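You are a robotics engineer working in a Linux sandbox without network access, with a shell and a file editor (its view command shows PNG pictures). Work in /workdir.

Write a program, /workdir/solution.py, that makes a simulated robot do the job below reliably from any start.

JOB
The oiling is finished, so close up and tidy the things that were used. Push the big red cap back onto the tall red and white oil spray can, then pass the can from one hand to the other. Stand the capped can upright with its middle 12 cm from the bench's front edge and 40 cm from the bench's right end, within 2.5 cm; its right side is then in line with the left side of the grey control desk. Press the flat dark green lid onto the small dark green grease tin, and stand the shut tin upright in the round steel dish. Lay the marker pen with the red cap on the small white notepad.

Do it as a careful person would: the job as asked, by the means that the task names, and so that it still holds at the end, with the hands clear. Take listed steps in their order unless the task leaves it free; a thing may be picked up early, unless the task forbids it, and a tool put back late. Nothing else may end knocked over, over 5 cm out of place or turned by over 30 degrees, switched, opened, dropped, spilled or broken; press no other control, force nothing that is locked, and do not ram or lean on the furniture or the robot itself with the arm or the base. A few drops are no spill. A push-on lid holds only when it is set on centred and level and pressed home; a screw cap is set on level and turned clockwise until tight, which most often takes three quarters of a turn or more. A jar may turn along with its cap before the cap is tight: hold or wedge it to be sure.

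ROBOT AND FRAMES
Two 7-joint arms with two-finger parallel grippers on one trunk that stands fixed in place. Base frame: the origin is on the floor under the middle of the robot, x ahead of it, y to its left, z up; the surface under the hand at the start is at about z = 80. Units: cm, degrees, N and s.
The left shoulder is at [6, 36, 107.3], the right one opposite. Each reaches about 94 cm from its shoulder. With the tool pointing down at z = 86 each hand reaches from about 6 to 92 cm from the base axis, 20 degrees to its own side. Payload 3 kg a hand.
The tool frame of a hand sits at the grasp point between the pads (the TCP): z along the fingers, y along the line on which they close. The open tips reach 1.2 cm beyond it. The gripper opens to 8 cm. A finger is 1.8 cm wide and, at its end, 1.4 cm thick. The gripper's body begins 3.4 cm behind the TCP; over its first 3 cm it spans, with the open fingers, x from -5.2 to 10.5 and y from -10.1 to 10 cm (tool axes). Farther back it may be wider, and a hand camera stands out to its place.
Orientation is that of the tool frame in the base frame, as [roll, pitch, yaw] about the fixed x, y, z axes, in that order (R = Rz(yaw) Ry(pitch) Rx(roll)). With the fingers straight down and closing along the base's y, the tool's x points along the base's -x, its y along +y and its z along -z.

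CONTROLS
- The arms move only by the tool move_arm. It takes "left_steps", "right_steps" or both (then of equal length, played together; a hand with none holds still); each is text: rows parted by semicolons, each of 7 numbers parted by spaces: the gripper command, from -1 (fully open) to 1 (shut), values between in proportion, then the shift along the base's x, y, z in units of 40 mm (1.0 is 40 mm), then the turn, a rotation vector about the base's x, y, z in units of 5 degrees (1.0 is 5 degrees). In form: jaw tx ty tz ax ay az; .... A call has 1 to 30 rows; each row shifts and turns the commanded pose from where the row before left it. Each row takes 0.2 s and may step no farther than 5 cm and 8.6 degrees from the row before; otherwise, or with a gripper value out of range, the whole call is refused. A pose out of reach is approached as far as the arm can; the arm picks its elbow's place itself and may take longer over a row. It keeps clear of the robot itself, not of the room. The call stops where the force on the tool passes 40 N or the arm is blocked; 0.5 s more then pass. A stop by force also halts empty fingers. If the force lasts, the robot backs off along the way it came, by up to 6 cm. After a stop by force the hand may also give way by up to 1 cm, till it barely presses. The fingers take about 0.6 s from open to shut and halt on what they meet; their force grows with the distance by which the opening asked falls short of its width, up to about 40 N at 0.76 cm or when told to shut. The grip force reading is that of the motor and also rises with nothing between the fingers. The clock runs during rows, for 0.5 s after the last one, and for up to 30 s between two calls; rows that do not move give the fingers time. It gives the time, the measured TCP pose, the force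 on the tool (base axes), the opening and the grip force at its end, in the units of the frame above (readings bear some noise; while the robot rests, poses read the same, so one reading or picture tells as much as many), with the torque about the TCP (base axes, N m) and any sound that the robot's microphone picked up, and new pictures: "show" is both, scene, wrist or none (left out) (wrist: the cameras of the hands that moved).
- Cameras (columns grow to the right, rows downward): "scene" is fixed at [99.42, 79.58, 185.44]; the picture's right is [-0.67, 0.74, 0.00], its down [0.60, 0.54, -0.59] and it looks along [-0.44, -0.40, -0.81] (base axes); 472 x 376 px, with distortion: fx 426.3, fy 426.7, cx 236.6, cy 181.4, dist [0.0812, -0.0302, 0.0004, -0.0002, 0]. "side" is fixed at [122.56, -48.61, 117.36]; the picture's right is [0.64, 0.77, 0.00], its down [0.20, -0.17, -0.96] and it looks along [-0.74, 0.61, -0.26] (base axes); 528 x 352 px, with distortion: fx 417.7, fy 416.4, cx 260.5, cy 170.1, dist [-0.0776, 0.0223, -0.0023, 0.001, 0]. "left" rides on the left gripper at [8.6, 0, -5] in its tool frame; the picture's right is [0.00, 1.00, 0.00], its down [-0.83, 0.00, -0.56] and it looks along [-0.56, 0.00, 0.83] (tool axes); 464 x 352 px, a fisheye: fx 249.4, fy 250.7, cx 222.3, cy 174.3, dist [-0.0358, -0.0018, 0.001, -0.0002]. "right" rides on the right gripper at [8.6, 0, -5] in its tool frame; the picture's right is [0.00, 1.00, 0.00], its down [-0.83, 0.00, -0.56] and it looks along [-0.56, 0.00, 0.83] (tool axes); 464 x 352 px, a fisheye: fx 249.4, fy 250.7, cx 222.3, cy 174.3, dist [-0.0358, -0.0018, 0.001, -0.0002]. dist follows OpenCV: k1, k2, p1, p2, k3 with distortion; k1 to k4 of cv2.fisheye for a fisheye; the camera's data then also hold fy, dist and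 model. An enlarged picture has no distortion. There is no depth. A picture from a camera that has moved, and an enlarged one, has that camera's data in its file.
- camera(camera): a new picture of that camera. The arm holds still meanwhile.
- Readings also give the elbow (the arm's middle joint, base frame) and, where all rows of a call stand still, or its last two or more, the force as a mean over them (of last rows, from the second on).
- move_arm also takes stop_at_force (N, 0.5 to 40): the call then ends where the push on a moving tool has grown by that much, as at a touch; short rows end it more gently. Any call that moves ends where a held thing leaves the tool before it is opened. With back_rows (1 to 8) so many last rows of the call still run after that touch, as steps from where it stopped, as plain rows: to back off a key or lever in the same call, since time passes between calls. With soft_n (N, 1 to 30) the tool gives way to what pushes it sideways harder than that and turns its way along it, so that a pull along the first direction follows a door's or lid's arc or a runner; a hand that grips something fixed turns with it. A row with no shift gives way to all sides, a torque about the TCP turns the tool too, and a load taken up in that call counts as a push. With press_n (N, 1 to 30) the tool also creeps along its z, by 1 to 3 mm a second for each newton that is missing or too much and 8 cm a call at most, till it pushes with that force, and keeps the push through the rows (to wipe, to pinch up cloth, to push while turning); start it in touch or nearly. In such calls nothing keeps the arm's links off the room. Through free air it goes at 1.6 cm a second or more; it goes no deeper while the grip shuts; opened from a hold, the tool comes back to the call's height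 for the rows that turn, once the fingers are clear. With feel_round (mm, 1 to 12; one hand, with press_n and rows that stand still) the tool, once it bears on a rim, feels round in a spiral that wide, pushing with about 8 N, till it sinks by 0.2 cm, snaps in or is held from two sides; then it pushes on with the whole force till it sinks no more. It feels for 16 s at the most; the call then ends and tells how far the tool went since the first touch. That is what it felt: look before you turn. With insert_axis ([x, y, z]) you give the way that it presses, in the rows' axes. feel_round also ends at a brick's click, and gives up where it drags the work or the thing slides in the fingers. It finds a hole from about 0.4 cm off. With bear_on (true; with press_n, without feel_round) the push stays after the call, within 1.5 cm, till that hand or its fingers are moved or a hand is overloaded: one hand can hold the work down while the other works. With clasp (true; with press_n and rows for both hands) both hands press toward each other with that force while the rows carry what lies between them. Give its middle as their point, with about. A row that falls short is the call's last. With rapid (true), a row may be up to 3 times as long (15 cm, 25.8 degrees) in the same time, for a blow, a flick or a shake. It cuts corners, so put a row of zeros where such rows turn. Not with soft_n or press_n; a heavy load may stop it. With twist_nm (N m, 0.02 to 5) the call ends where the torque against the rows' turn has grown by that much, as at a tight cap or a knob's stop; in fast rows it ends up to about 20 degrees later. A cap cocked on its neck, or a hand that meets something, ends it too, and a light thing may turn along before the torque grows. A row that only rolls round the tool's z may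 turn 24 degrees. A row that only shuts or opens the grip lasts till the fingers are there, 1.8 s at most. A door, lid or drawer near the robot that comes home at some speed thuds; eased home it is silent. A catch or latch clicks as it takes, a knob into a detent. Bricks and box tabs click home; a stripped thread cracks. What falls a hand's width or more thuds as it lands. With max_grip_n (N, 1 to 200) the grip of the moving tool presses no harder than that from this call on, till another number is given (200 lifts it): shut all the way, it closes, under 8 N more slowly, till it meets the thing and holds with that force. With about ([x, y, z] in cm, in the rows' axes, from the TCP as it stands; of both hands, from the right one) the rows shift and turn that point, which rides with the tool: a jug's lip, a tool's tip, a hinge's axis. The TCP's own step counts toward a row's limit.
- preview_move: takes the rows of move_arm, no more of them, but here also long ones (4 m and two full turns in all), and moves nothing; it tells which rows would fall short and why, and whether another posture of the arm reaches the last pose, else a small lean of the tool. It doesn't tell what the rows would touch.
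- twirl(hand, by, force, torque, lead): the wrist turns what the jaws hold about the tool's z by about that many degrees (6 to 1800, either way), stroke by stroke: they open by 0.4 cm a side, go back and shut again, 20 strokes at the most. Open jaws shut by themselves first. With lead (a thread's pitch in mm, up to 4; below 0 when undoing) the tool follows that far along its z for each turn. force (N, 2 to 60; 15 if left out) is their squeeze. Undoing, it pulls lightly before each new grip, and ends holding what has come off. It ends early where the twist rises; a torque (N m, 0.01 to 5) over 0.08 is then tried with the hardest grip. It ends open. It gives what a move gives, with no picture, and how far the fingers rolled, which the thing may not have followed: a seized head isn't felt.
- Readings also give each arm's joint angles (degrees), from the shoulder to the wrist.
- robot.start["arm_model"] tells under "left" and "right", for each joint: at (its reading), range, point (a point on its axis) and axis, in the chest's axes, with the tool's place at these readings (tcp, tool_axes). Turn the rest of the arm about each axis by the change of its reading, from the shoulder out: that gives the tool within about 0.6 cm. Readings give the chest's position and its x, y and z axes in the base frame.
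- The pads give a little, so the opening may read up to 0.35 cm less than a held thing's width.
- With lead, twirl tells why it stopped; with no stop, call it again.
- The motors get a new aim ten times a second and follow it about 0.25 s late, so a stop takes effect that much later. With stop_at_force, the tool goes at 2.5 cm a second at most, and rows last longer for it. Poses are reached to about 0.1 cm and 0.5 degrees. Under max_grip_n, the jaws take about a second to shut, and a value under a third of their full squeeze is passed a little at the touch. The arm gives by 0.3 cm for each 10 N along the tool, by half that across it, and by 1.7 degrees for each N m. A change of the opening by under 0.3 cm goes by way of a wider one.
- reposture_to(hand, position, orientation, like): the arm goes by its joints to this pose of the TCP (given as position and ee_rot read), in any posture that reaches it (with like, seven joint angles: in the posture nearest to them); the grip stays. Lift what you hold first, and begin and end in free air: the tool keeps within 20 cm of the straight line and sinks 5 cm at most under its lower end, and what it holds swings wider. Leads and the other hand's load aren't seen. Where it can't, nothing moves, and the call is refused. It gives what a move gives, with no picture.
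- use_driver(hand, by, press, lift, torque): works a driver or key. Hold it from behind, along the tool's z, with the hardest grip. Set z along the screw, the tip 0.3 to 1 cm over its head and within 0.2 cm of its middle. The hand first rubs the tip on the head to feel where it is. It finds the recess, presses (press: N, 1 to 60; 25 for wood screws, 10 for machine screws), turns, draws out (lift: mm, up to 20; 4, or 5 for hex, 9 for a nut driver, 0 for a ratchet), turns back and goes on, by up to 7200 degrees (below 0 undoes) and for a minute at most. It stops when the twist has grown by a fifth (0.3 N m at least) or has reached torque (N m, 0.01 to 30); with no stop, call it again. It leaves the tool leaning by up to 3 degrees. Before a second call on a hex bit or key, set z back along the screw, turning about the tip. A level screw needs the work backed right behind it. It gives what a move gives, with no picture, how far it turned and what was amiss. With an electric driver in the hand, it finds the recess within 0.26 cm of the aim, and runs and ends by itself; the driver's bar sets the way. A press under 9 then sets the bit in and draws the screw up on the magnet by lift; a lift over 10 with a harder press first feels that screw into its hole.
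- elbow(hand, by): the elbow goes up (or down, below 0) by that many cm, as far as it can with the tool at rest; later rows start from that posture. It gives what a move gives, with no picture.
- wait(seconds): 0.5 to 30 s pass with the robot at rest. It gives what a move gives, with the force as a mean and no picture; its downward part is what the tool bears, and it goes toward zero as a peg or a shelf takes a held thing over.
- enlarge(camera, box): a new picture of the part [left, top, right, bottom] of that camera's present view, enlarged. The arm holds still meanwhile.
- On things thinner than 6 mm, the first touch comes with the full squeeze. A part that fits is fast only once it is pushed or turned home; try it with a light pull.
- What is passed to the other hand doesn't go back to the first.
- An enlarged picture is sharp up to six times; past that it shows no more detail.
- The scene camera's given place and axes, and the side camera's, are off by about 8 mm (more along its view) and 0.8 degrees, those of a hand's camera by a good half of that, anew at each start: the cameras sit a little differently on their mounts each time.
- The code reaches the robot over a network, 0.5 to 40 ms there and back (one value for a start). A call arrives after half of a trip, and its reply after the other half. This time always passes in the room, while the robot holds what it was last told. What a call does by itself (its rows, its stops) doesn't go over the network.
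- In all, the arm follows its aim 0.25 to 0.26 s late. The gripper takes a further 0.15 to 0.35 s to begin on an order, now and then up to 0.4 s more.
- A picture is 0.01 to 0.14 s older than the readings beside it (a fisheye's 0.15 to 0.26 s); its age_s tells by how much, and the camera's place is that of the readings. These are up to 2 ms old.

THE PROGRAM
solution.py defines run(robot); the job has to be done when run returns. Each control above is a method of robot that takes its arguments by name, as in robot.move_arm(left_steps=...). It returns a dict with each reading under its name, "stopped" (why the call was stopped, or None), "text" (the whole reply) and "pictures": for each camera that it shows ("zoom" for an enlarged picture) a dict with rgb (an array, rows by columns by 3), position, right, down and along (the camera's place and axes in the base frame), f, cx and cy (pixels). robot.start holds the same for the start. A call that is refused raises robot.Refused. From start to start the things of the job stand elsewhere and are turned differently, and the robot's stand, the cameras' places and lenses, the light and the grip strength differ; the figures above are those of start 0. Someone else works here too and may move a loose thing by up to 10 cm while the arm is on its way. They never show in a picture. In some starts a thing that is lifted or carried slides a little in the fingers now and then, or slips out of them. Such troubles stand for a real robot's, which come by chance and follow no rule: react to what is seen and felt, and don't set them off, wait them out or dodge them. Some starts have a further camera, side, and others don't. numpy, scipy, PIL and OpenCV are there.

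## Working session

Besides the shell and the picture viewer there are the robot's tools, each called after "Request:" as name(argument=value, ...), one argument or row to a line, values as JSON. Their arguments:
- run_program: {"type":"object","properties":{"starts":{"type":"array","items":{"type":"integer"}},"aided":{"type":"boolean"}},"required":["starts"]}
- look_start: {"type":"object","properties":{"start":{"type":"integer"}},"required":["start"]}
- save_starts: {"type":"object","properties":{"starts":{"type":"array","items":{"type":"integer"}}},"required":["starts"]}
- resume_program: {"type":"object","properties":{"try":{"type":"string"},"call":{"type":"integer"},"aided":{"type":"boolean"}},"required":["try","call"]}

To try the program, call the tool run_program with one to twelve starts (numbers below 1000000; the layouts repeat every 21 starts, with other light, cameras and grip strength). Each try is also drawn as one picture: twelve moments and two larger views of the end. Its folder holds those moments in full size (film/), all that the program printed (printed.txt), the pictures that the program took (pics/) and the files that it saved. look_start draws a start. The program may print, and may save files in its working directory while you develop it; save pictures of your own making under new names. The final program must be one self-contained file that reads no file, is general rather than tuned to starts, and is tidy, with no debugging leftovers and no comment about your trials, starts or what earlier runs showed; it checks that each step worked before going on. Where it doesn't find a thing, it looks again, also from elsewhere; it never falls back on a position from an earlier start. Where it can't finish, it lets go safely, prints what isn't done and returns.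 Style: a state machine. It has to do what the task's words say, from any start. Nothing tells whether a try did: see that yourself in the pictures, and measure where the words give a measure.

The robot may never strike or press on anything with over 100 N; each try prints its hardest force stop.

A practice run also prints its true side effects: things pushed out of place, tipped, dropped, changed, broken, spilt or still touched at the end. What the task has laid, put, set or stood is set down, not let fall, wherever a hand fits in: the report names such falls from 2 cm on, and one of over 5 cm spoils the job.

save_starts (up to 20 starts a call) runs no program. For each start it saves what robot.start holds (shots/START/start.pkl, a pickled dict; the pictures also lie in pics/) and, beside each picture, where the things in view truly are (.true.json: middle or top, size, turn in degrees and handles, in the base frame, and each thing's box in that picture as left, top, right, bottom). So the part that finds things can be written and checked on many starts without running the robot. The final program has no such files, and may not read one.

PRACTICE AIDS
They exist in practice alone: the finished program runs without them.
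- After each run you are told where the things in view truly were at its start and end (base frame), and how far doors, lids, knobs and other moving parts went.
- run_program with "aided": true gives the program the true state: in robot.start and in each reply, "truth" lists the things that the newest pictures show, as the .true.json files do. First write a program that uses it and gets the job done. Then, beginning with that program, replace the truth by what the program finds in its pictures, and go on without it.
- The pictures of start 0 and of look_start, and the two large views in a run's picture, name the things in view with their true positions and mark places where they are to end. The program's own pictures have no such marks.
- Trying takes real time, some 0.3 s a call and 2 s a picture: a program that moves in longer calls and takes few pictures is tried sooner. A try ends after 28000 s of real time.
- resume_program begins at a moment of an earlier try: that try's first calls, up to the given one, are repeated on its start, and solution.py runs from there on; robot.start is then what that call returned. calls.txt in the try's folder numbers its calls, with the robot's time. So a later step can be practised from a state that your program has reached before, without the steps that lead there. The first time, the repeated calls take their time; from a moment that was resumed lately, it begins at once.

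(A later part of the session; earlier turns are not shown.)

```bash
cd /workdir && cat src/d_plan.py src/e_view.py
```

```text
# ----------------------------------------------------------------- planning

GOOD_RATING = 0.6
LEAST_RATING = -0.8
SIDE_GRIP = 7.8                 # how far over its foot the can is taken from the side
CARRY_HEIGHT = 0.6              # a load goes low, so that it does not fall far if it slips
LOOK_DISTANCE = 42.0
PITCHES = np.array([0.0, 8, -8, 16, -16, 26, -26])


@dataclass
class Load:
    """What a hand holds: the thing as it was picked up, and the hand's pose then."""
    name: str
    thing: Thing
    pose: np.ndarray
    width: float

    @property
    def offset(self):
        """How far the thing's middle lies ahead of the TCP; across, the fingers centre it."""
        return (self.thing.xy - self.pose[:2]) @ heading(self.pose[3])[:2]

    def carried(self, pose):
        """The thing, with the hand at that pose."""
        change = pose - self.pose
        return self.thing.at(pose[:3] + self.offset * heading(pose[3]),
                             yaw=self.thing.yaw + change[3], floor=self.thing.floor + change[2])

    def pose_for(self, target, yaw):
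        """The pose of that yaw which puts the thing's middle and foot at the target's."""
        xy = target.xy - self.offset * heading(yaw)[:2]
        return np.array([*xy, self.pose[2] + target.floor - self.thing.floor, yaw, self.pose[4]])

    @property
    def play(self):
        """How far it could slide down in the fingers and still be held."""
        return self.thing.floor + self.thing.height - self.pose[2] + 1.2

    def foot(self):
        """Points round its foot, slid down as far as it can, in the tool frame."""
        return (self.carried(self.pose).footprint() - self.play * UP - self.pose[:3]) @ tool_axes(self.pose)

    def height_over(self, level):
        """The height of the TCP at which it clears that level, even if it slides."""
        return level + self.thing.height + 1.2


@dataclass
class Transfer:
    rating: float
    arm: Arm
    pick: np.ndarray
    opening: float


def opening_for(thing, spare=2.2):
    return min(8.0, 2 * thing.size.radius + spare)


def rate(room, slack):
    """About the room in cm, less for joints near their stops; more than 1 cm counts for little."""
    rating = np.minimum(room, 1) + 0.25 * np.clip(room - 1, 0, 2) - 0.05 * np.clip(14 - slack, 0, None)
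    return np.where(slack > 3, rating, -99.0)


def rate_grips(arm, poses, solids, opening):
    """Rates poses by the room there and on the way down."""
    room, slack = arm.survey(np.stack([poses, raised(poses, 5.0)]), solids, opening)
    return rate(room.min(0), slack.min(0)) - 0.001 * np.abs(poses[..., 3] + 25 * arm.outward)


def grips(thing, yaws, pitches, along=0.0):
    """Poses [pitch, yaw] that hold the thing, that far along it, with the fingertips just off its floor."""
    x, y = thing.xy + along * heading(thing.yaw)[:2]
    tips = 1.2 * np.cos(np.radians(pitches)) + 0.9 * np.abs(np.sin(np.radians(pitches)))
    heights = thing.floor + np.maximum(thing.size.grip, tips + 0.15)
    return np.array([[[x, y, z, yaw, pitch] for yaw in yaws] for z, pitch in zip(heights, pitches)])


def place_yaws(arm, target):
    """Yaws of the hand that put a thing down as target, and what each loses by laying it askew."""
    if not target.lying:
        return arm.yaws, 0.0
    yaws = wrapped(target.yaw, 180) + np.arange(-270.0, 271.0, 15.0)
    return yaws, 0.008 * np.abs(wrapped(yaws - target.yaw, 180))


def plan_transfer(arms, thing, target, solids, place_solids=None, steepest=16):
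    """The best hand and grip to take a thing and put it down as target, tilted as before."""
    pitches = PITCHES[np.abs(PITCHES) <= steepest]
    ways = [(2.2, 0.0), (1.0, 0.0)] + [(1.0, along) for along in (-3.5, 3.5) if thing.lying]
    put_down, best = {}, None
    for arm in arms:
        yaws, askew = place_yaws(arm, target)
        put_down[arm] = (rate_grips(arm, grips(target, yaws, pitches), place_solids or solids,
                                    opening_for(thing, 1.2)) - askew).max(1)
    for spare, along in ways:
        for arm in arms:
            yaws = wrapped(thing.yaw, 180) + np.array([-180.0, 0.0, 180.0]) if thing.lying else arm.yaws
            picks = grips(thing, yaws, pitches, along)
            pick_up = rate_grips(arm, picks, solids, opening_for(thing, spare))
            both = np.array([pick_up.max(1), put_down[arm]])
            rating = (0.8 * both.min(0) + 0.2 * both.max(0) - 0.025 * np.abs(pitches)
                      - 0.25 * (2.2 - spare) - 0.05 * abs(along))
            k = int(rating.argmax())
            if best is None or rating[k] > best.rating:
                best = Transfer(rating[k], arm, picks[k, pick_up[k].argmax()], opening_for(thing, spare))
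        if best.rating > GOOD_RATING:
            break
    return best


def plan_place(arm, target, solids):
    """The best pose in which the arm puts down what it holds as target."""
    yaws, askew = place_yaws(arm, target)
    poses = np.array([arm.load.pose_for(target, yaw) for yaw in yaws])
    rating = rate_grips(arm, poses, solids, opening_for(target, 1.2)) - askew - 0.001 * np.abs(yaws - arm.pose[3])
    if rating.max() < LEAST_RATING:
        raise Setback(f"the {arm.side} hand does not get to the place for the {arm.load.name}")
    return poses[rating.argmax()]


def plan_side_grip(arm, xy, solids):
    """The rating and pose of the best grip from the side on a can that stands at xy."""
    yaws = np.arange(-130.0, -49.0, 10.0)
    poses = np.array([[[*(xy + back * heading(yaw)[:2]), BENCH + SIDE_GRIP, yaw, 90.0] for yaw in yaws]
                      for back in (0.5, 7.0)])
    room, slack = arm.survey(poses, solids)
    rating = rate(room.min(0), slack.min(0)) - 0.004 * np.abs(yaws + 90)
    return rating.max(), poses[0, rating.argmax()]


def plan_look(arm, point, solids):
    """A pose whose camera looks down at the point, as steeply as it can; None if there is none."""
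    poses = np.array([[0, 0, 0, yaw, pitch] for yaw in range(-60, 61, 15) for pitch in (26, 18, 10, 0, -10)], float)
    poses[:, :3] = point - tool_axes(poses) @ (CAMERA_PLACE + LOOK_DISTANCE * CAMERA_LOOK)
    room, slack = arm.survey(poses, solids)
    rating = np.where((room > 3) & (slack > 6), poses[:, 4] - 0.2 * np.abs(poses[:, 3]), -np.inf)
    return poses[rating.argmax()] if np.isfinite(rating.max()) else None


def plan_route(arm, goal, solids, bench):
    """The corners of a way to the goal that clears everything.

    An empty hand goes up, across and down.  A load stays over the bench, and rises only where it has to.
    """
    start, way, load = arm.pose, goal - arm.pose, arm.load
    near = np.linalg.norm(way[:2]) < 3 and np.abs(way[3:]).max() < 10
    if load:
        lowest = load.height_over(BENCH + CARRY_HEIGHT)
    else:
        lowest = max(start[2], goal[2], 0 if near else BENCH + 21)
    heights = lowest + np.r_[0:7:1.0, 7:28:1.5] if load else lowest + np.r_[0:27:2.0]
    bends = np.array([0.0, 5, -5, 10, -10, 16, -16] if load and not near else [0.0])
    middles = start + way / 2 + bends[:, None] * np.r_[np.cross(UP, unit(way[:3] * [1, 1, 0])), 0, 0]
    paths = np.concatenate([np.linspace(start, middles, 13)[:-1], np.linspace(middles, goal, 13)]).transpose(1, 0, 2)
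    poses = np.repeat(paths[:, None], len(heights), 1)
    poses[..., 2] = heights[:, None]

    def survey(poses):
        return arm.survey(poses, solids, max(arm.opening, arm.width), load)

    room, slack = survey(poses)
    ends, _ = survey(np.array([poses[0, 0, 0], at_height(goal, max(lowest, goal[2]))]))
    wanted = np.minimum(2.2, np.linspace(*ends.clip(0.6), 25) + np.hanning(25) * 6)
    shortfall = np.maximum.accumulate(np.maximum(wanted - room, 0)[:, ::-1], 1)[:, ::-1] ** 2
    levels = (shortfall + (0.03 if load else 0.005) * heights[:, None]).argmin(1)
    needed = heights[levels]
    needed[:, [0, -1]] = np.maximum(needed[:, [0, -1]], [start[2], goal[2]])
    stairs = np.minimum(np.maximum.accumulate(needed, 1)[:, 1:], np.maximum.accumulate(needed[:, ::-1], 1)[:, :0:-1])
    if not load:
        stairs[:] = stairs.max()
    strays = (bench.to_bench(middles)[0] < 5) | (np.take_along_axis(slack, levels[:, None], 1).min((1, 2)) < 3)
    exposure = ((stairs - lowest + 2) * np.linalg.norm(np.diff(paths[..., :2], axis=1), axis=2)).sum(1)
    best = (np.take_along_axis(shortfall, levels[:, None], 1).max((1, 2)) + 0.003 * exposure
            + 10 * (strays & (bends != 0))).argmin()

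    corners, before = [], start[2]
    for k, height in enumerate(stairs[best]):
        if abs(height - before) > 0.05 or (k == 12 and bends[best]):
            corners += [at_height(paths[best, k], before), at_height(paths[best, k], height)]
        before = height
    return [*corners, at_height(goal, before), goal]


# ----------------------------------------------------------------- pictures

WIDE_BOX = [75, 25, 375, 325]
FINGER_BOX = [90, 200, 355, 351]
CLOSE_BOX = [120, 130, 330, 340]


def ramp(value, low, high):
    return np.clip((value - low) / (high - low), 0, 1)


def climb(score, start, steps, rounds=5):
    """Searches round the start on ever finer grids; returns the best point and its score."""
    best = np.array(start, float)
    grid = np.stack(np.meshgrid(*[np.arange(-2, 3)] * len(best)), -1).reshape(-1, len(best)) * steps
    for _ in range(rounds):
        scores = score(best + grid)
        best, grid = best + grid[scores.argmax()], grid / 2
    return best, float(scores.max())


def sample(image, pixels, border=cv2.BORDER_REPLICATE):
    """The image's values at pixels of any shape."""
    flat = pixels.reshape(-1, 2).astype(np.float32)
    rows = np.pad(flat, ((0, -len(flat) % 1024), (0, 0))).reshape(-1, 1024, 2)
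    values = cv2.remap(image, rows, None, cv2.INTER_LINEAR, borderMode=border).reshape(-1, *image.shape[2:])
    return values[:len(flat)].reshape(pixels.shape[:-1] + image.shape[2:])


def blurred(image, sigma):
    return cv2.GaussianBlur(image, (0, 0), sigma)


def slopes(image):
    return cv2.Sobel(image, -1, 1, 0) / 8, cv2.Sobel(image, -1, 0, 1) / 8


class View:
    """An enlarged picture of a hand's camera."""

    def __init__(self, picture, arm):
        self.arm, self.tcp, self.tool, self.width = arm, arm.position, arm.axes, arm.width
        self.given_place = np.array(picture["position"], float)
        self.axes = np.column_stack([picture["right"], picture["down"], picture["along"]])
        self.f, self.centre = picture["f"], np.array([picture["cx"], picture["cy"]])
        self.rgb = picture["rgb"].astype(np.float32)
        self.shade = np.log(self.rgb + 30)
        self.open = np.ones(self.rgb.shape[:2], np.float32)
        self.colours, self.edges = {}, {}

    @property
    def eye(self):
        return self.given_place + self.tool @ self.arm.camera_shift

    def project(self, points):
        seen = (points - self.eye) @ self.axes
        return seen[..., :2] / np.maximum(seen[..., 2:], 0.1) * self.f + self.centre

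    def trace(self, points, tangents):
        """Pixels of points on lines, the lines' normals there, and the tangents' lengths in pixels."""
        pixels = self.project(points)
        along = (self.project(points + 0.01 * tangents) - pixels) * 100
        return pixels, unit(along[..., ::-1] * [1, -1]), np.linalg.norm(along, axis=-1)

    def hide(self, points):
        """Leaves the part of the picture that the points span out of all searches."""
        hull = cv2.convexHull(np.clip(self.project(points), -2000, 2000).astype(np.int32))
        cv2.fillConvexPoly(self.open, hull, 0.0)

    def hide_fingers(self):
        for side in (-1, 1):
            corners = [[x, side * (self.width / 2 + y), z] for x in (-1.0, 1.0)
                       for y, z in ((-0.1, 1.45), (1.6, 1.45), (-0.1, -3.4), (4.5, -3.4))]
            self.hide(self.tcp + corners @ self.tool.T)

    def shows(self, pixels):
        return sample(self.open, pixels, cv2.BORDER_CONSTANT)

    def step(self, points, tangents, image):
        """How much the image rises across the lines, to their left as the picture shows them."""
        pixels, normals, _ = self.trace(points, tangents)
        return sample(image, pixels + normals) - sample(image, pixels - normals), pixels

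    def edge(self, pixels, normals, sigma):
        """Squared contrast across the normals and along them, at that blur."""
        if sigma not in self.edges:
            dx, dy = slopes(blurred(self.shade, 0.9))
            self.edges[sigma] = blurred(np.dstack([(dx * dx).mean(2), (dx * dy).mean(2), (dy * dy).mean(2)]), sigma)
        xx, xy, yy = np.moveaxis(sample(self.edges[sigma], pixels), -1, 0)
        nx, ny = normals[..., 0], normals[..., 1]
        across = np.maximum(xx * nx * nx + 2 * xy * nx * ny + yy * ny * ny, 0)
        return across, xx + yy - across

    def read_colours(self, bench, things):
        """Maps how red, green and so on each pixel is, with the bare bench top as the grey."""
        xy = bench.to_base(*np.mgrid[1:WORK_DEPTH - 2, 1:WORK_LENGTH]).reshape(-1, 2)
        points = np.column_stack([xy, np.full(len(xy), BENCH)])
        for thing in things:
            points = points[replace(thing.solid(), wall=0.0).distance(points) > 1.5]
        pixels = self.project(points)
        pixels = pixels[self.shows(pixels) > 0.99]
        grey = np.percentile(sample(self.rgb, pixels) if len(pixels) > 15 else self.rgb.reshape(-1, 3), 55, axis=0)
        r, g, b = np.moveaxis(blurred(self.rgb, 1.0) / grey, -1, 0)
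        light = (r + g + b) / 3
        red, green, yellow = ((r - g) / (light + 0.1), (g - (r + b) / 2) / (light + 0.1),
                              (np.minimum(r, g) - b) / (light + 0.1))
        grey = ramp(np.abs(red), 0.25, 0.12) * ramp(np.abs(yellow), 0.14, 0.08)
        greenish = ramp(green, 0.45, 0.3) * ramp(red, 0.1, 0.03)
        reddish = ramp(red, 0.12, 0.35) * ramp(yellow, 0.3, 0.15)
        self.colours = {
            "red": reddish,
            "red band": cv2.dilate(reddish, np.ones((5, 5))),
            "green": greenish * ramp(green, 0.02, 0.055) * ramp(light, 0.95, 0.8),
            "dark": greenish * ramp(green, -0.02, 0.03) * ramp(light, 0.7, 0.5),
            "cream": ramp(yellow, 0.05, 0.12) * ramp(yellow, 0.6, 0.45) * ramp(light, 0.5, 0.7),
            "white": grey * (0.6 * ramp(light, 0.55, 0.8) + 0.4 * ramp(light, 0.98, 1.12)),
            "pale": grey * ramp(light, 0.35, 0.55),
        }


def find_camera_shift(view):
    """By how much the camera sits off its given place, from where it sees the dark finger pads."""
    gap = view.width / 2
    corners = np.array([[0.88, gap, 1.34], [0.88, gap + 0.9, 1.34], [0.88, gap + 0.9, -0.58],
                        [0.88, gap + 0.82, -0.58], [-0.88, gap + 0.82, -0.58], [-0.88, gap, -0.58], [-0.88, gap, 0.2]])
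    lines = [(np.linspace(corners[k], corners[k + 1], 10)[2:-2], corners[k + 1] - corners[k]) for k in (0, 1, 3, 4, 5)]
    points = np.vstack([line * [1, side, 1] for line, _ in lines for side in (1, -1)])
    tangents = np.repeat([way * [side, 1, side] for _, way in lines for side in (1, -1)], 6, axis=0)
    points = view.eye + (points - CAMERA_PLACE) @ view.tool.T
    grey = view.shade.mean(2)

    def score(shifts, image):
        rise, _ = view.step(points - (shifts @ view.tool.T)[:, None], tangents @ view.tool.T, image)
        return rise.mean(1)

    coarse, fine = blurred(grey, 4.0), blurred(grey, 1.2)
    ticks = np.arange(-1.6, 1.61, 0.1)
    shifts = np.stack(np.meshgrid(ticks, ticks, ticks), -1).reshape(-1, 3)
    return climb(lambda shifts: score(shifts, fine), shifts[score(shifts, coarse).argmax()], 0.05)
```

```bash
cd /workdir && cat src/f_find.py src/g_place.py
```

```text
# ----------------------------------------------------- finding the things

@dataclass(frozen=True)
class Looks:
    """How a round thing looks; places are measured along its axis, from its foot."""
    rings: tuple                # place, radius, the way that end faces (0: seen from all sides)
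    sides: tuple = ()           # from, to, radius
    side_colours: tuple = ()    # place, colour
    face_colours: tuple = ()    # place, radius, the way it faces, colour


CAN_SIDE = ((0.7, "red band"), (7.0, "pale"), (11.0, "pale"))
LOOKS = {
    "can": Looks(((0.0, 3.1, -1), (12.88, 3.17, 1), (14.45, 1.22, 1)), ((0.3, 13.0, 3.17),), CAN_SIDE,
                 ((13.8, 2.5, 1, "pale"),)),
    "capped can": Looks(((0.0, 3.1, -1), (17.4, 3.1, 1)), ((0.3, 17.0, 3.2),),
                        CAN_SIDE + ((14.0, "red"), (16.5, "red")), ((17.6, 2.6, 1, "red"),)),
    "cap": Looks(((0.0, 3.18, -1), (4.45, 3.1, 1)), ((0.2, 4.0, 3.16),), ((0.8, "red"), (3.5, "red")),
                 ((4.55, 1.0, 1, "red"), (4.55, 2.7, 1, "red"))),
    "tin": Looks(((0.0, 2.24, -1), (5.0, 2.19, 1)), ((0.2, 5.0, 2.19),), ((0.8, "dark"), (4.2, "dark")),
                 ((5.0, 0.6, 1, "cream"), (4.8, 1.3, 1, "cream"))),
    "shut tin": Looks(((0.0, 2.24, -1), (5.25, 2.29, 1)), ((0.2, 4.3, 2.19),), ((0.8, "dark"), (4.0, "dark")),
                      ((5.25, 1.9, 1, "green"),)),
    "lid": Looks(((0.0, 2.32, -1), (0.85, 2.31, 1)), (), (), ((0.9, 1.9, 1, "green"),)),
    "pen": Looks(((0.0, 0.8, -1), (13.5, 0.8, 1)), ((0.0, 8.5, 0.8), (8.7, 13.3, 0.9)),
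                 ((0.4, "red"), (2.0, "white"), (7.0, "white"), (9.5, "red"), (11.0, "red"), (12.5, "red"))),
    "dish": Looks(((3.6, 7.4, 0), (2.1, 6.05, 0))),
}


def round_frame(thing, spots, eye):
    """Foot, axis, and two ways across the axis (toward the eye and aside), for spots [x, y, yaw]."""
    foot = np.column_stack([spots[:, :2], np.full(len(spots), thing.floor)])
    axis = np.tile(UP, (len(spots), 1))
    if thing.lying:
        turn = np.radians(spots[:, 2])
        axis = np.column_stack([np.cos(turn), np.sin(turn), 0 * turn])
        foot = foot + thing.size.radius * UP - thing.size.length / 2 * axis
    height = ((eye - foot) * axis).sum(1, keepdims=True)
    toward = eye - foot - height * axis
    reach = np.linalg.norm(toward, axis=1, keepdims=True) + 1e-9
    return (foot[:, None], axis[:, None], (toward / reach)[:, None], np.cross(axis, toward / reach)[:, None],
            height, reach)


def pad_points(thing, spots, u, v):
    turn = np.radians(spots[:, 2:3])
    c, s = np.cos(turn), np.sin(turn)
    u, v = u * thing.size.length / 2, v * thing.size.radius
    return np.dstack([spots[:, :1] + c * u - s * v, spots[:, 1:2] + s * u + c * v,
                      0 * c * u + thing.floor + PAD_THICKNESS])


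def outline(thing, spots, eye):
    """Points on the edges that the eye would see of the thing at each spot, with tangents and weights."""
    if thing.kind == "pad":
        long, short = np.linspace(-0.9, 0.9, 12), np.linspace(-0.85, 0.85, 8)
        u, v = np.r_[long, long, np.repeat([-1, 1], 8)], np.r_[np.repeat([-1, 1], 12), short, short]
        points = pad_points(thing, spots, u, v)
        tangents = pad_points(thing, spots, u + (abs(v) == 1) / 6, v + (abs(u) == 1) / 4) - points
        return points, tangents, np.ones(points.shape[:2])
    foot, axis, toward, aside, height, reach = round_frame(thing, spots, eye)
    looks, parts = LOOKS[thing.kind], []
    turn = np.linspace(0, 2 * np.pi, 28, endpoint=False)[:, None]
    out, round_ = np.cos(turn) * toward + np.sin(turn) * aside, np.cos(turn) * aside - np.sin(turn) * toward
    for place, radius, facing in looks.rings:
        face_seen, side_seen = facing * (height - place) > 0, np.cos(turn.T) * reach > radius
        weight = np.where(face_seen & side_seen, 0.3, face_seen | side_seen | (facing == 0))
        parts.append((foot + place * axis + radius * out, radius * turn[1] * round_, weight))
    for start, end, radius in looks.sides:
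        cos = np.minimum(radius / reach, 1)[..., None]
        places = np.linspace(start, end, 15)[1::2, None]
        for way in (-1, 1):
            points = foot + places * axis + radius * (cos * toward + way * np.sqrt(1 - cos ** 2) * aside)
            parts.append((points, 0 * points + axis * (end - start) / 7, np.tile(reach > 1.2 * radius, 7)))
    return tuple(np.hstack(part) for part in zip(*parts))


def patches(thing, spots, eye):
    """Points on the thing at each spot, by colour, each weighted by how squarely the eye sees it."""
    if thing.kind == "pad":
        u, v = np.mgrid[-0.9:0.91:0.3, -0.85:0.86:0.425].reshape(2, -1)
        return [("white", pad_points(thing, spots, u, v), np.ones((len(spots), len(u))))]
    foot, axis, toward, aside, _, _ = round_frame(thing, spots, eye)
    looks, found = LOOKS[thing.kind], []

    def outward(turns):
        return np.cos(turns)[:, None] * toward + np.sin(turns)[:, None] * aside

    for place, colour in looks.side_colours:
        normals = outward(np.radians([-40, -20, 0, 20, 40]))
        found.append((colour, foot + place * axis + 0.95 * thing.size.radius * normals, normals))
    for place, radius, facing, colour in looks.face_colours:
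        found.append((colour, foot + place * axis + radius * outward(np.arange(8) * np.pi / 4), facing * axis))
    return [(colour, points, np.maximum((unit(eye - points) * normals).sum(-1), 0)) for colour, points, normals in found]


def colour_match(view, thing, spots):
    """For each spot, how well the worst and the average of the thing's colours agree with the picture."""
    sums, weights = {}, {}
    for colour, points, weight in patches(thing, spots, view.eye):
        pixels = view.project(points)
        weight = weight * view.shows(pixels)
        sums[colour] = sums.get(colour, 0) + (sample(view.colours[colour], pixels) * weight).sum(1)
        weights[colour] = weights.get(colour, 0) + weight.sum(1)
    if not sums:
        return np.ones(len(spots))
    shares = np.array([(sums[colour] + 0.3) / (weights[colour] + 0.5) for colour in sums])
    return np.sqrt(shares.min(0) * shares.mean(0))


def edge_match(view, thing, spots, sigma):
    """For each spot: the share of the outline that lies on edges, their contrast, and the share in view."""
    points, tangents, weight = outline(thing, spots, view.eye)
    pixels, normals, length = view.trace(points, tangents)
    whole = (weight * length).sum(1) + 1e-6
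    weight = weight * length * view.shows(pixels)
    seen = weight.sum(1) + 1e-6
    across, along = view.edge(pixels, normals, sigma)
    support = ((across - along) / (across + along + 1.2e-4) * weight).sum(1) / seen
    return support, (np.maximum(across - along, 0) ** 0.3 * weight).sum(1) / seen, seen / whole


def search_spots(view, thing, bench):
    """Spots all over the part of the work area that the view shows."""
    step = 0.8 if thing.lying else np.clip(7 * (view.eye[2] - thing.floor - thing.height) / view.f, 0.4, 0.8)
    xy = bench.to_base(*np.mgrid[-2:WORK_DEPTH + 1:step, 0:WORK_LENGTH:step]).reshape(-1, 2)
    pixels = view.project(np.column_stack([xy, np.full(len(xy), thing.floor + thing.height / 2)]))
    xy = xy[((pixels > -20) & (pixels < np.add(view.open.shape[::-1], 20))).all(1)]
    yaws = np.arange(0, 180 if thing.kind == "pad" else 360, 12.0) if thing.lying else [0.0]
    return np.column_stack([np.repeat(xy, len(yaws), 0), np.tile(yaws, len(xy))])


def refine(view, thing):
    """Fits the outline to the picture, starting from where the thing is; returns it and a certainty."""
    free = 3 if thing.lying else 2
    spot = [thing.x, thing.y, thing.yaw][:free]
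    for sigma, step, rounds in ((2.5, 0.3, 2), (0.8, 0.1, 3)):
        spot, _ = climb(lambda spots: edge_match(view, thing, spots, sigma)[1], spot,
                        np.array([step, step, 12 * step])[:free], rounds)
    support, _, seen = edge_match(view, thing, spot[None], 0.8)
    certainty = max(support[0], 0) * colour_match(view, thing, spot[None])[0] * ramp(seen[0], 0.1, 0.8)
    return thing.at(spot, yaw=float(spot[2]) if thing.lying else 0.0), float(certainty)


def is_gone(view, thing):
    """Whether the view shows the thing's place, but no such thing there."""
    _, _, seen = edge_match(view, thing, np.array([[thing.x, thing.y, thing.yaw]]), 0.8)
    return seen[0] > 0.7 and refine(view, thing)[1] < 0.2


def sightings(view, thing, bench):
    """The best few fits of such a thing in the view, each with its certainty."""
    spots = search_spots(view, thing, bench)
    if not len(spots):
        return []
    colour = colour_match(view, thing, spots)
    keep = np.argsort(-colour)[:1500 if thing.lying else 5000]
    keep = keep[colour[keep] > 0.3]
    if not len(keep):
        return []
    spots = spots[keep]
    support, _, seen = edge_match(view, thing, spots, 2.5)
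    score, found = colour[keep] * (support + 0.3) * ramp(seen, 0.2, 0.6), []
    least = max(0.6 * score.max(), 0.15)
    while len(found) < 3 and score.max() > least:
        spot = spots[score.argmax()]
        found.append(refine(view, thing.at(spot, yaw=spot[2])))
        score[np.linalg.norm(spots[:, :2] - spot[:2], axis=1) < 2] = 0
    return found


def on_floor(view, thing, floor):
    """The thing fitted anew, along the same line of sight but resting at another height."""
    drop = view.eye[2] - thing.height / 2
    xy = view.eye[:2] + (thing.xy - view.eye[:2]) * (drop - floor) / (drop - thing.floor)
    return refine(view, thing.at(xy, floor=floor))[0]


def find_lid_offset(view, lid, tin):
    """The shift that brings the held lid right over the tin, or None if the picture does not tell.

    The tin's brown inside shows as a crescent between its rim and the lid's lower edge.
    """
    brown = blurred(view.shade[..., 0] - view.shade[..., 1], 1.5)
    toward = math.degrees(math.atan2(view.eye[1] - lid.y, view.eye[0] - lid.x))
    outward = np.array([heading(toward + turn) for turn in range(-60, 61, 3)])

    def fit(thing, height, radius, sign):
        def score(spots):
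            centres = np.column_stack([spots, np.full(len(spots), height)])
            return sign * view.step(centres[:, None] + radius * outward, np.cross(UP, outward), brown)[0].mean(1)

        spots = thing.xy + np.mgrid[-0.6:0.61:0.04, -0.6:0.61:0.04].reshape(2, -1).T
        return climb(score, spots[score(spots).argmax()], 0.02, 3)

    edge, edge_contrast = fit(lid, lid.floor, 2.33, -1)
    rim, rim_contrast = fit(tin, tin.floor + tin.height, 2.2, 1)
    return rim - edge if edge_contrast > 0.018 and rim_contrast > 0.025 else None


def find_bench(view):
    """The bench's front right corner, as the two edges where its top ends against darker things."""
    run = np.arange(1.0, 27.0, 1.4)
    grey = blurred(view.shade.mean(2), 1.5)

    def score(corners):
        turn = np.radians(corners[:, 2:])
        inward = np.dstack([np.cos(turn), np.sin(turn), 0 * turn])
        leftward = np.cross(UP, inward)
        corner = np.pad(corners[:, None, :2], ((0, 0), (0, 0), (0, 1)), constant_values=BENCH)
        rises = [np.tanh(view.step(corner + run[:, None] * way, sign * way, grey)[0] / 0.1).mean(1)
                 for way, sign in ((leftward, -1), (inward, 1))]
        return np.minimum(*rises) + 0.3 * np.maximum(*rises)

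    corners = np.mgrid[34:66:0.5, -64:-24:0.5, -6:7:2.0].reshape(3, -1).T
    corner, quality = climb(score, corners[score(corners).argmax()], [0.2, 0.2, 0.6])
    return Bench(*corner) if quality > 0.7 else None


# ------------------------------------------------- looking and handling

NAMES = ("dish", "pad", "cap", "can", "tin", "pen", "lid")      # one that is found may cover those after it
NOWHERE = (math.inf, math.inf)
FIRST_LOOKS = ((14, 14), (14, 38), (18, 58), (18, 82))          # depth and length on the bench
FURTHER_LOOKS = ((10, 26), (22, 48), (10, 70), (16, 98))


class Workplace:
    """The two arms and what is known of the bench, with the ways to look at things and to handle them."""

    def __init__(self, robot):
        self.robot = robot
        self.left, self.right = self.arms = Arm(robot, "left"), Arm(robot, "right")
        self.bench = None
        self.loose = list(NAMES)
        self.things = {}
        self.set_at = dict.fromkeys(NAMES, NOWHERE)
        self.missed_at = dict.fromkeys(NAMES, NOWHERE)

    def solids(self, *without):
        held = [arm.load.name for arm in self.arms if arm.load]
        things = [thing.solid() for name, thing in self.things.items() if name not in (*without, *held)]
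        return things + self.bench.equipment()

    def floor_under(self, thing):
        dish, pad = self.things.get("dish"), self.things.get("pad")
        if dish and thing.gap(dish.xy) < dish.size.radius - DISH_WALL:
            return BENCH + DISH_FLOOR
        if pad and pad.solid().distance(np.array([thing.x, thing.y, BENCH])) < 0:
            return BENCH + PAD_THICKNESS
        return BENCH

    # ---- looking

    def picture(self, arm, box):
        arm.rest(1)
        return View(self.robot.enlarge(camera=arm.side, box=box)["pictures"]["zoom"], arm)

    def look(self, arm):
        view = self.picture(arm, WIDE_BOX)
        view.hide_fingers()
        if arm.load:
            view.hide(arm.load.carried(arm.pose).hull(0.25))
        view.read_colours(self.bench, self.things.values())
        return view

    def measure_bench(self):
        """Finds the bench's corner, and where the hands' cameras really sit."""
        for x, y, z in ((59, -38, 114), (54, -46, 118), (62, -30, 122)):
            self.right.move(np.array([x, y, z, 0.0, 20.0]))
            view = self.picture(self.right, WIDE_BOX)
            self.bench = find_bench(view)
            if self.bench:
                break
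        else:
            raise Setback("the bench's corner is not to be seen")
        for arm, lengths in ((self.right, (20, 8, 32)), (self.left, (94, 104, 84))):
            best = 0.0
            for length in lengths:
                self.travel(arm, np.r_[self.bench.to_base(4, length), BENCH + 22, 0, 40])
                shift, contrast = find_camera_shift(self.picture(arm, FINGER_BOX))
                if contrast > best:
                    arm.camera_shift, best = shift, contrast
                if contrast > 0.25:
                    break
        self.bench = find_bench(view) or self.bench

    def look_round(self):
        """Finds all things anew, from above."""
        missing = self.loose
        for spots in (FIRST_LOOKS, FURTHER_LOOKS):
            views = []
            for depth, length in spots:
                point = np.r_[self.bench.to_base(depth, length), BENCH]
                arm = self.left if point[1] > 2 else self.right
                pose = plan_look(arm, point, self.solids())
                if pose is not None:
                    arm.opening = 8.0
                    self.travel(arm, pose)
                    views.append(self.look(arm))
            missing = self.recognise(views, missing)
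            if not missing:
                return
        raise Setback("not to be seen: " + ", ".join(missing))

    def look_again(self, arm, name):
        """Finds the thing anew from where the hand is; tells about how far it has moved.

        If it is not found, a look from above has to tell first whether it is still there.
        """
        before = self.things[name]
        if self.recognise([self.look(arm)], [name]) and before.gap(self.missed_at[name]) > 1.0:
            self.missed_at[name] = before.xy
            raise Setback(f"the {name} is not seen where it was")
        thing = self.things[name]
        return thing.gap(before.xy) + abs(math.radians(thing.turn_from(before))) * thing.size.length / 4

    def recognise(self, views, sought):
        """Takes from the views the places of the things sought, and of others that have plainly moved.

        Returns the names of those sought in vain.
        """
        missing = []
        for name in self.loose:
            if any(arm.load and arm.load.name == name for arm in self.arms):
                continue
            if name in sought or any(is_gone(view, self.things[name]) for view in views if name in self.things):
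                thing = self.find(views, name)
                if thing:
                    self.things[name] = thing
                elif name in sought:
                    missing.append(name)
            if name in self.things and name not in ("dish", "pad", *missing):
                for view in views:
                    view.hide(self.things[name].hull(0.1))
        return missing

    def find(self, views, name):
        """The thing as the view that shows it best has it, or None."""
        known = self.things.get(name)
        form = known or Thing(name, 0.0, 0.0, lying=name in ("pen", "pad"))
        fits = [(*fit, view) for view in views for fit in sightings(view, form, self.bench)]
        fits += [(*refine(view, known), view) for view in views if known]
        thing, certainty, view = max(fits, key=lambda fit: fit[1], default=(form, 0.0, None))
        if certainty < (0.2 if known and thing.gap(known.xy) < 1.2 else 0.33 if form.kind == "can" else 0.45):
            return None
        floor = BENCH if name in ("dish", "pad") else self.floor_under(thing)
        return thing if floor == thing.floor else on_floor(view, thing, floor)

    # ---- handling

    def travel(self, arm, goal):
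        other = self.left if arm is self.right else self.right
        if not other.load:
            self.park(other)
        *way, last = plan_route(arm, goal, self.solids(), self.bench)
        if last[2] < min(way[-1][2] - 1, BENCH + 20):
            arm.move(*way)
            arm.descend(last)
        else:
            arm.move(*way, last)

    def park(self, arm):
        if np.linalg.norm(arm.position - arm.home[:3]) > 3:
            arm.opening = 8.0
            arm.move(*plan_route(arm, arm.home, self.solids(), self.bench))

    def pick(self, name, plan):
        """Goes down to the thing, looking at it on the way, and grips it; returns the arm that holds it."""
        for _ in range(5):
            transfer, planned = plan(), self.things[name]
            if transfer.rating < LEAST_RATING:
                raise Setback(f"no hand gets at the {name}")
            arm, over = transfer.arm, max(planned.height - planned.size.grip, 0.0) + 2.2
            hold = Load(name, planned, transfer.pick, 0.0)

            def grip():
                thing = self.things[name]
                return hold.pose_for(thing, hold.pose[3] + thing.turn_from(planned))

            arm.opening = transfer.opening
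            self.travel(arm, raised(grip(), over + 3.5))
            if self.look_again(arm, name) < 1.2:
                arm.descend(raised(grip(), over))
                if self.look_again(arm, name) < 0.5:
                    break
        else:
            raise Setback(f"the {name} does not keep still")
        pose = grip()
        arm.settle(raised(pose, over), 0.15)
        if arm.feel(-over * UP, 5.0, pace=0.35):
            if arm.position[2] > pose[2] + 0.8:
                raise Setback(f"the hand met something on its way to the {name}")
            pose = at_height(pose, arm.position[2] + 0.2)
        arm.settle(pose, 0.15)
        self.close(arm, name, self.things[name])
        return arm

    def close(self, arm, name, thing):
        arm.set_opening(0.0)
        if abs(arm.width - 2 * thing.size.radius) > 0.5:
            raise Setback(f"the fingers missed the {name}")
        arm.load = Load(name, thing, arm.pose, arm.width)
        arm.snapped = False
        self.set_at[name] = NOWHERE

    def let_go(self, arm, opening):
        arm.load = None
        arm.set_opening(opening)

    def lower(self, arm, floor):
        """Lowers what the arm holds till it rests, at about that height, and lets go of it."""
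        load = arm.load
        if not arm.feel((floor - 1.0 - load.carried(arm.pose).floor) * UP, 3.0, pace=0.25):
            raise Setback(f"the {load.name} met nothing to rest on")
        thing = load.carried(arm.pose)
        if thing.floor > floor + load.play + 0.5:
            raise Setback(f"the {load.name} met something on its way down")
        self.let_go(arm, opening_for(thing, 1.2 if thing.size.radius < 3 else 2.2))
        self.things[load.name] = replace(thing, floor=floor)
        self.set_at[load.name] = thing.xy

    def rise(self, arm, name):
        """Takes the open hand up and off the thing."""
        thing = self.things[name]
        arm.move(at_height(arm.pose, thing.floor + thing.height + 5.0), pace=2.0)

    def set_down(self, arm, floor):
        name = arm.load.name
        self.lower(arm, floor)
        self.rise(arm, name)

    def put(self, arm, target):
        """Carries what the arm holds to a free place and sets it down there."""
        place = plan_place(arm, target, self.solids())
        self.travel(arm, at_height(place, arm.load.height_over(target.floor + CARRY_HEIGHT)))
        self.set_down(arm, target.floor)
```

```bash
cd /workdir && cat src/h_job.py; cat dev/hook.py; cat dev/tr.sh; cat dev/sub.py
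```

```text
# ------------------------------------------------------------------ the job

BASE_OF = {"cap": "can", "lid": "tin", "tin": "dish", "pen": "pad"}
SEAT_OF = {"cap": 13.05, "lid": 4.35, "tin": DISH_FLOOR, "pen": PAD_THICKNESS}      # over the base's foot
LEEWAY = {"can": 1.5, "tin": 2.5, "pen": 2.5}


class Job(Workplace):
    """A state machine: each state is a method that returns the next one."""

    def __init__(self, robot):
        super().__init__(robot)
        self.passed = False
        self.patience = 14
        self.handy_at = dict.fromkeys(NAMES, NOWHERE)

    def run(self):
        after_trouble = {self.draw_back: self.put_back, self.put_back: self.release, self.release: self.resume}
        state = self.survey
        while state:
            try:
                state = state()
            except (Setback, self.robot.Refused) as trouble:
                print(f"{state.__name__}: {trouble}")
                self.patience -= 4 if state == self.survey else 1
                state = after_trouble.get(state, self.draw_back)

    # ---- what is to be done

    def target(self, name):
        """The thing as it is to end."""
        if name == "can":
            return Thing("capped can", *self.bench.to_base(*CAN_PLACE))
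        base = self.things[BASE_OF[name]]
        return self.things[name].at(base.xy, yaw=base.yaw, floor=base.floor + SEAT_OF[name])

    def is_placed(self, name):
        """Whether the thing is in its place, and still where a hand has set it down."""
        thing = self.things.get(name)
        return bool(thing) and thing.gap(self.set_at[name]) < 1.2 and thing.gap(self.target(name).xy) < LEEWAY[name]

    def steps_left(self):
        steps = (("cap" not in self.loose, self.cap_can, "push the cap onto the can"),
                 (self.passed, self.pass_can, "pass the can to the other hand"),
                 (self.passed and self.is_placed("can"), self.stand_can, "stand the can in its place"),
                 ("lid" not in self.loose, self.shut_tin, "press the lid onto the tin"),
                 ("lid" not in self.loose and self.is_placed("tin"), self.stow_tin, "stand the tin in the dish"),
                 (self.is_placed("pen"), self.lay_pen, "lay the pen on the notepad"))
        return [(state, words) for done, state, words in steps if not done]

    def plan(self, name, thing=None, solids=None):
        """The transfer that takes the thing to its target."""
        solids = solids or self.solids
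        arms = {"cap": [self.left], "can": [self.right]}.get(name, self.arms)
        steepest = {"lid": 0, "cap": 8, "tin": 16}.get(name, 26)
        return plan_transfer(arms, thing or self.things[name], self.target(name), solids(name),
                             solids(name, BASE_OF.get(name)), steepest)

    def hemmed_in(self):
        """A thing still to be handled that has too little room where it is, with its rating; else None."""
        for name in ("tin", "lid", "pen"):
            if name not in self.loose or (name != "lid" and "lid" not in self.loose and self.is_placed(name)):
                continue
            thing = self.things[name]
            if thing.gap(self.handy_at[name]) > 1.5:
                rating = self.prospect(name, thing)
                if rating < GOOD_RATING:
                    return name, rating
                self.handy_at[name] = thing.xy
        return None

    # ---- states

    def survey(self):
        if not self.bench:
            self.measure_bench()
        self.look_round()
        return self.decide

    def decide(self):
        steps = self.steps_left()
        if not steps:
            return self.review
        return self.make_room if self.hemmed_in() else steps[0][0]

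    def make_room(self):
        """Moves aside a thing that the can, standing in its place, or something else would hem in."""
        name, rating = self.hemmed_in()

        def plan(spot):
            return plan_transfer(self.arms, self.things[name], spot, self.solids(name), None, 26)

        best, least = None, rating + 0.3
        on_the_spot = plan(self.things[name]).rating
        for spot in self.free_spots(name)[:60]:
            rating = self.prospect(name, spot)
            if rating > least and plan(spot).rating > max(LEAST_RATING, on_the_spot - 0.5):
                best, least = spot, rating
                if rating > GOOD_RATING + 0.3:
                    break
        if best:
            self.put(self.pick(name, lambda: plan(best)), best)
        self.handy_at[name] = self.things[name].xy
        return self.decide

    def cap_can(self):
        arm = self.pick("cap", lambda: self.plan("cap"))
        place = self.bring(arm, "cap")
        arm.move(raised(place, arm.load.play + 2.0))
        arm.creep(raised(place, -0.3), 0.35, 3.0)
        if not self.press_on(arm, (10, 20, 30), place[2]):
            raise Setback("the cap did not snap onto the can")
        self.join("cap", arm, "capped can")
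        return self.decide

    def pass_can(self):
        left, right = self.arms
        target = self.target("can")
        self.pick("can", lambda: plan_transfer([left], self.things["can"], target, self.solids("can"), None, 0))
        _, grip = plan_side_grip(right, target.xy, self.solids())
        lift, back = left.load.play + CARRY_HEIGHT, np.r_[heading(grip[3]), 0, 0]
        self.travel(left, raised(left.load.pose_for(target, grip[3]), lift))
        right.opening = 8.0
        self.travel(right, raised(grip + 14 * back, lift + 4))
        right.move(raised(grip + 6 * back, lift))
        left.rest(4)
        if left.force[2] > -1.5:
            raise Setback("the can does not hang from its cap")
        if right.feel(-6 * back[:3], 5.0):
            raise Setback("the right hand met something on its way to the can")
        self.close(right, "can", left.load.carried(left.pose))
        self.let_go(left, 8.0)
        self.passed = True
        left.move(raised(left.pose, 5.0))
        self.park(left)
        return self.stand_can

    def stand_can(self):
        arm = self.right
        if arm.load:
            self.lower(arm, BENCH)
            self.withdraw(arm)
        else:
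            self.put(self.pick("can", lambda: self.plan("can")), self.target("can"))
        return self.decide

    def shut_tin(self):
        arm = self.pick("lid", lambda: self.plan("lid"))
        self.bring(arm, "lid")
        if not any(self.seat_lid(arm) for _ in range(3)):
            raise Setback("the lid did not snap onto the tin")
        self.join("lid", arm, "shut tin")
        return self.decide

    def stow_tin(self):
        return self.put_away("tin")

    def lay_pen(self):
        return self.put_away("pen")

    def review(self):
        """Looks whether all is as it should be."""
        self.look_round()
        if not self.steps_left():
            return self.finish
        self.patience -= 3
        return self.decide if self.patience > 0 else self.give_up

    def finish(self):
        for arm in self.arms:
            self.park(arm)
        print("The job is done.")
        return None

    def draw_back(self):
        """After a setback, first the empty hands go clear."""
        for arm in self.arms:
            arm.halt()
            if not arm.load and arm.position[2] < BENCH + 21:
                arm.set_opening(min(8.0, max(arm.opening, arm.width + 1.2)))
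                self.withdraw(arm)
        return self.put_back

    def put_back(self):
        for arm in self.arms:
            if arm.load and arm.pose[4] < 45:
                arm.move(raised(arm.pose, arm.load.play + 1.5))
                self.put(arm, self.things[arm.load.name])
        return self.release

    def release(self):
        """What could not be put back is lowered till it rests, right where it is."""
        for arm in self.arms:
            if arm.load:
                arm.halt()
                thing = arm.load.carried(arm.pose)
                arm.feel((BENCH - 0.5 - thing.floor) * UP, 3.0, pace=0.25)
                self.things[arm.load.name] = replace(thing, floor=BENCH)
                self.let_go(arm, opening_for(thing))
                self.withdraw(arm)
        return self.resume

    def resume(self):
        return self.survey if self.patience > 0 else self.give_up

    def give_up(self):
        print("Not done: " + "; ".join(words for _, words in self.steps_left()))
        return None

    # ---- parts of states

    def prospect(self, name, thing):
        """How well the thing could be handled there, once the can stands in its place."""
        can = self.target("can")

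        def solids(*without):
            return self.solids("can", "cap", *without) + [can.solid()]

        rating = self.plan(name, thing, solids).rating
        if not self.passed:
            rating = min(rating, plan_side_grip(self.right, can.xy, [thing.solid()])[0],
                         can.solid().distance(thing.footprint()).min() - 1.0)
        if thing.kind == "tin":
            lid = Thing("lid", thing.x, thing.y, floor=thing.floor + SEAT_OF["lid"])
            rating = min(rating, plan_transfer(self.arms, lid, lid, solids("tin", "lid"), None, 0).rating)
        return rating

    def free_spots(self, name):
        """The thing at places where it is well apart from all else, the handiest first."""
        thing, can = self.things[name], self.target("can")
        solids = [replace(solid, wall=0.0) for solid in self.solids(name)] + [can.solid()]
        spots = [thing.at(self.bench.to_base(depth, length), yaw=self.bench.yaw + yaw, floor=BENCH)
                 for depth in np.arange(5.0, 25.0, 3.0) for length in np.arange(8.0, 98.0, 3.0)
                 for yaw in ((0, 90) if thing.lying else (0,))]
        spots = [spot for spot in spots if self.bench.to_bench(spot.footprint())[0].min() > 2.5
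                 and min(solid.distance(spot.footprint()).min() for solid in solids) > 3.0]
        return sorted(spots, key=lambda spot: spot.gap(thing.xy) + 4 * max(0.0, 18 - spot.gap(can.xy)))

    def bring(self, arm, name):
        """Carries the thing to just over its base; returns the pose that puts it there."""
        for _ in range(4):
            base = self.things[BASE_OF[name]]
            place = plan_place(arm, self.target(name), self.solids(BASE_OF[name]))
            self.travel(arm, at_height(place, arm.load.height_over(base.floor + base.height + 1.2)))
            if self.look_again(arm, BASE_OF[name]) < 1.0:
                return arm.load.pose_for(self.target(name), place[3])
        raise Setback(f"the {BASE_OF[name]} does not keep still")

    def put_away(self, name):
        arm = self.pick(name, lambda: self.plan(name))
        arm.move(at_height(self.bring(arm, name), arm.pose[2]))
        self.set_down(arm, self.target(name).floor)
        return self.decide

    def press_on(self, arm, forces, home):
        """Presses ever harder, for the hand to sink to home; tells whether it snapped on, else it draws back."""
        touch = arm.pose
        for force in forces:
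            arm.rest(8, press_n=force, insert_axis=[0, 0, -1])
            tilting = home + 0.35 < arm.position[2] < touch[2] - 0.15
            if arm.snapped or tilting:
                break
        if not arm.snapped:
            arm.move(raised(touch, 2.2))
            if arm.snapped:                     # at the last moment, so that its base has come along
                arm.feel(-3.5 * UP, 3.0, pace=0.25)
        return arm.snapped

    def seat_lid(self, arm):
        """Centres the lid over the tin by sight and presses it on; tells whether it snapped home."""
        tin = self.things["tin"]
        rim = tin.floor + tin.height
        place = arm.load.pose_for(replace(tin, floor=rim), arm.pose[3])
        arm.move(raised(place, 1.0))
        offset = find_lid_offset(self.picture(arm, CLOSE_BOX), arm.load.carried(arm.pose), tin)
        if offset is not None:
            place[:2] = arm.position[:2] + offset
        arm.creep(raised(place, -0.9), 0.16, 2.5)
        touch = arm.pose
        has_slid = touch[2] > place[2] + 0.2    # which misleads the eye
        if self.press_on(arm, () if has_slid else (6, 12, 18, 26), place[2] - 0.65):
            return True
        arm.load = replace(arm.load, thing=replace(arm.load.carried(touch), floor=rim), pose=touch)
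        self.look_again(arm, "tin")
        return False

    def join(self, name, arm, kind):
        """Lets go of the cap or lid that has become part of its base."""
        base = BASE_OF[name]
        self.things[base] = self.things[base].at(arm.load.carried(arm.pose).xy, kind=kind)
        self.loose.remove(name)
        del self.things[name]
        self.let_go(arm, opening_for(self.things[base], 1.6))
        self.rise(arm, base)

    def withdraw(self, arm):
        """Draws the open hand back along its fingers, then up."""
        back = np.r_[-arm.axes[:, 2], 0, 0]
        away = raised(arm.pose, 0.5) + 7 * back
        arm.move(away, pace=1.5)
        if arm.pose[4] > 45:
            arm.move(raised(away + 8 * back, 14))


def run(robot):
    Job(robot).run()


# ======================= development only =======================
import pickle,sys,traceback,time
TN={'penetrating oil can':'can','lid':'cap','grease tin':'tin','grease tin lid':'lid','marker pen':'pen','pad of test records':'pad','steel parts dish':'dish','front of the bench':'bench'}
LOG=[]; TRUTH={}; CALLS=[]
def where():
    f=sys._getframe(2); names=[]
    while f and len(names)<6:
        if f.f_code.co_name not in('play','run','rest','picture','look','<lambda>','<genexpr>','put_away','<module>'): names.append(f.f_code.co_name)
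        if f.f_code.co_name=='run': break
        f=f.f_back
    return '/'.join(names[::-1])
class Spy:
    def __init__(s,r): s.r=r; s.start=r.start; s.Refused=r.Refused; s.last=r.start; s.n=0; s.note(r.start); s.job=None
    def note(s,rep):
        s.seen={TN[t['name']]:t for t in rep.get('truth') or [] if t['name'] in TN}; TRUTH.update(s.seen)
    def move_arm(s,**k):
        rep=s.r.move_arm(**k); s.last=rep; s.n+=1
        h='left' if 'left_steps' in k else 'right'
        opt={a:b for a,b in k.items() if 'steps' not in a and a!='insert_axis'}
        CALLS.append('%d t%.1f %s %s n%d %s -> %s %s w%.2f F%s T%s j%s %s %s'%(s.n,rep['t'],where(),h[0],k[h+'_steps'].count(';')+1,opt or '',rep[h+'_position'],rep[h+'_ee_rot'],rep[h+'_gripper_width'],rep.get(h+'_mean force',rep[h+'_wrist_force']),rep[h+'_wrist_torque'],np.round(rep[h+'_joint angles']).astype(int).tolist(),str(rep['stopped'] or '').replace('the force on the tool changed by as much as was asked','touch').split('; the commanded')[0],{a:b for a,b in rep.items() if a not in s.start and 'mean' not in a and a not in('truth','stops so far') and 'joints allow' not in a and 'stopped in' not in a} or ''))
        return rep
    def enlarge(s,**k):
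        rep=s.r.enlarge(**k); s.note(rep); s.n+=1
        p=dict(rep['pictures']['zoom']); p['rgb']=cv2.imencode('.png',p['rgb'])[1]
        arm=getattr(s.job,k['camera']); held=arm.load and arm.load.carried(arm.pose)
        LOG.append(dict(n=s.n,tag=where(),cam=k['camera'],box=k['box'],pic=p,truth=s.seen,shift=arm.camera_shift,held=held and held.__dict__,things={n:t.__dict__ for n,t in s.job.things.items()},bench=s.job.bench and s.job.bench.__dict__,last={a:b for a,b in s.last.items() if a not in('pictures','truth','text')}))
        CALLS.append('%d pic %s %s'%(s.n,k['camera'],where()))
        if held and arm.load.name in s.seen:
            t=s.seen[arm.load.name]; d=np.array([*(np.array(t['centre'][:2])-held.xy),t['foot_top_z'][0]-held.floor])
            CALLS[-1]+=' held err %s tilt %s'%(d.round(2),t['tilt'])
            if 'lid'==arm.load.name and 'tin' in s.seen: CALLS[-1]+=' true off %s'%(np.array(s.seen['tin']['centre'])-t['centre'])[:2].round(2)
        return rep
def dump():
    pickle.dump(LOG,open('log.pkl','wb')); open('trace.txt','w').write('\n'.join(CALLS))
_flo=find_lid_offset
def find_lid_offset(*a):
    r=_flo(*a); CALLS.append(CALLS[-1].split()[0]+'   offset %s'%(None if r is None else r.round(2))); return r
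_pr=plan_route
def plan_route(arm,goal,*a):
    t=time.process_time(); r=_pr(arm,goal,*a)
    if arm.load: CALLS.append(CALLS[-1].split()[0]+'   route %s %.1fs '%(arm.load.name,time.process_time()-t)+' '.join('(%.0f %.0f h%.1f)'%(p[0],p[1],arm.load.carried(p).floor-80) for p in [arm.pose,*r]))
    return r
class DevJob(Job):
    def recognise(s,views,sought):
        missing=super().recognise(views,sought); out=[]
        for n in s.things:
            if n in TRUTH and not any(a.load and a.load.name==n for a in s.arms):
                t=TRUTH[n]; d=s.things[n].xy-t['centre'][:2]
                if n in sought or np.hypot(*d)>1: out.append('%s %s%s'%(n,d.round(2),' tilt %s'%t['tilt'] if t['tilt']>8 else ''))
                if np.hypot(*d)>1 and n in s.robot.seen: print('   off',s.robot.n,n,d.round(1),t['centre'],t['tilt'])
        CALLS.append('%d   seen %s missing %s'%(s.robot.n,', '.join(out),missing))
        return missing
    def draw_back(s):
        print('   at call',s.robot.n); return super().draw_back()
def run(robot):
    try:
        spy=Spy(robot); j=spy.job=DevJob(spy); j.run()
        if j.bench and 'bench' in TRUTH: CALLS.append('999 bench err %s'%np.round([j.bench.x-TRUTH['bench']['top'][0]+14.2,j.bench.y-TRUTH['bench']['top'][1]+80,j.bench.yaw],2))
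    finally: dump()
#!/bin/bash
# tr.sh run from to [width] [grep]
awk -v a=$2 -v b=$3 '$1>=a && $1<=b' /workdir/runs/$1/trace.txt | grep -E "${5:-.}" | sed -E 's/ j\[[^]]*\]//; s/ T\[[^]]*\]//; s/stopped in row ([0-9]+) \((left|right) hand\):/@\1/; s/.stop_at_force./saf/' | cut -c1-${4:-220}
def sub(f,a,b):
    f='/workdir/'+f; s=open(f).read(); assert s.count(a)>=1,(f,a); open(f,'w').write(s.replace(a,b))
def between(f,a,b,new):
    f='/workdir/'+f; s=open(f).read(); i=s.index(a); j=s.index(b,i) if b else len(s); open(f,'w').write(s[:i]+new+s[j:])
```

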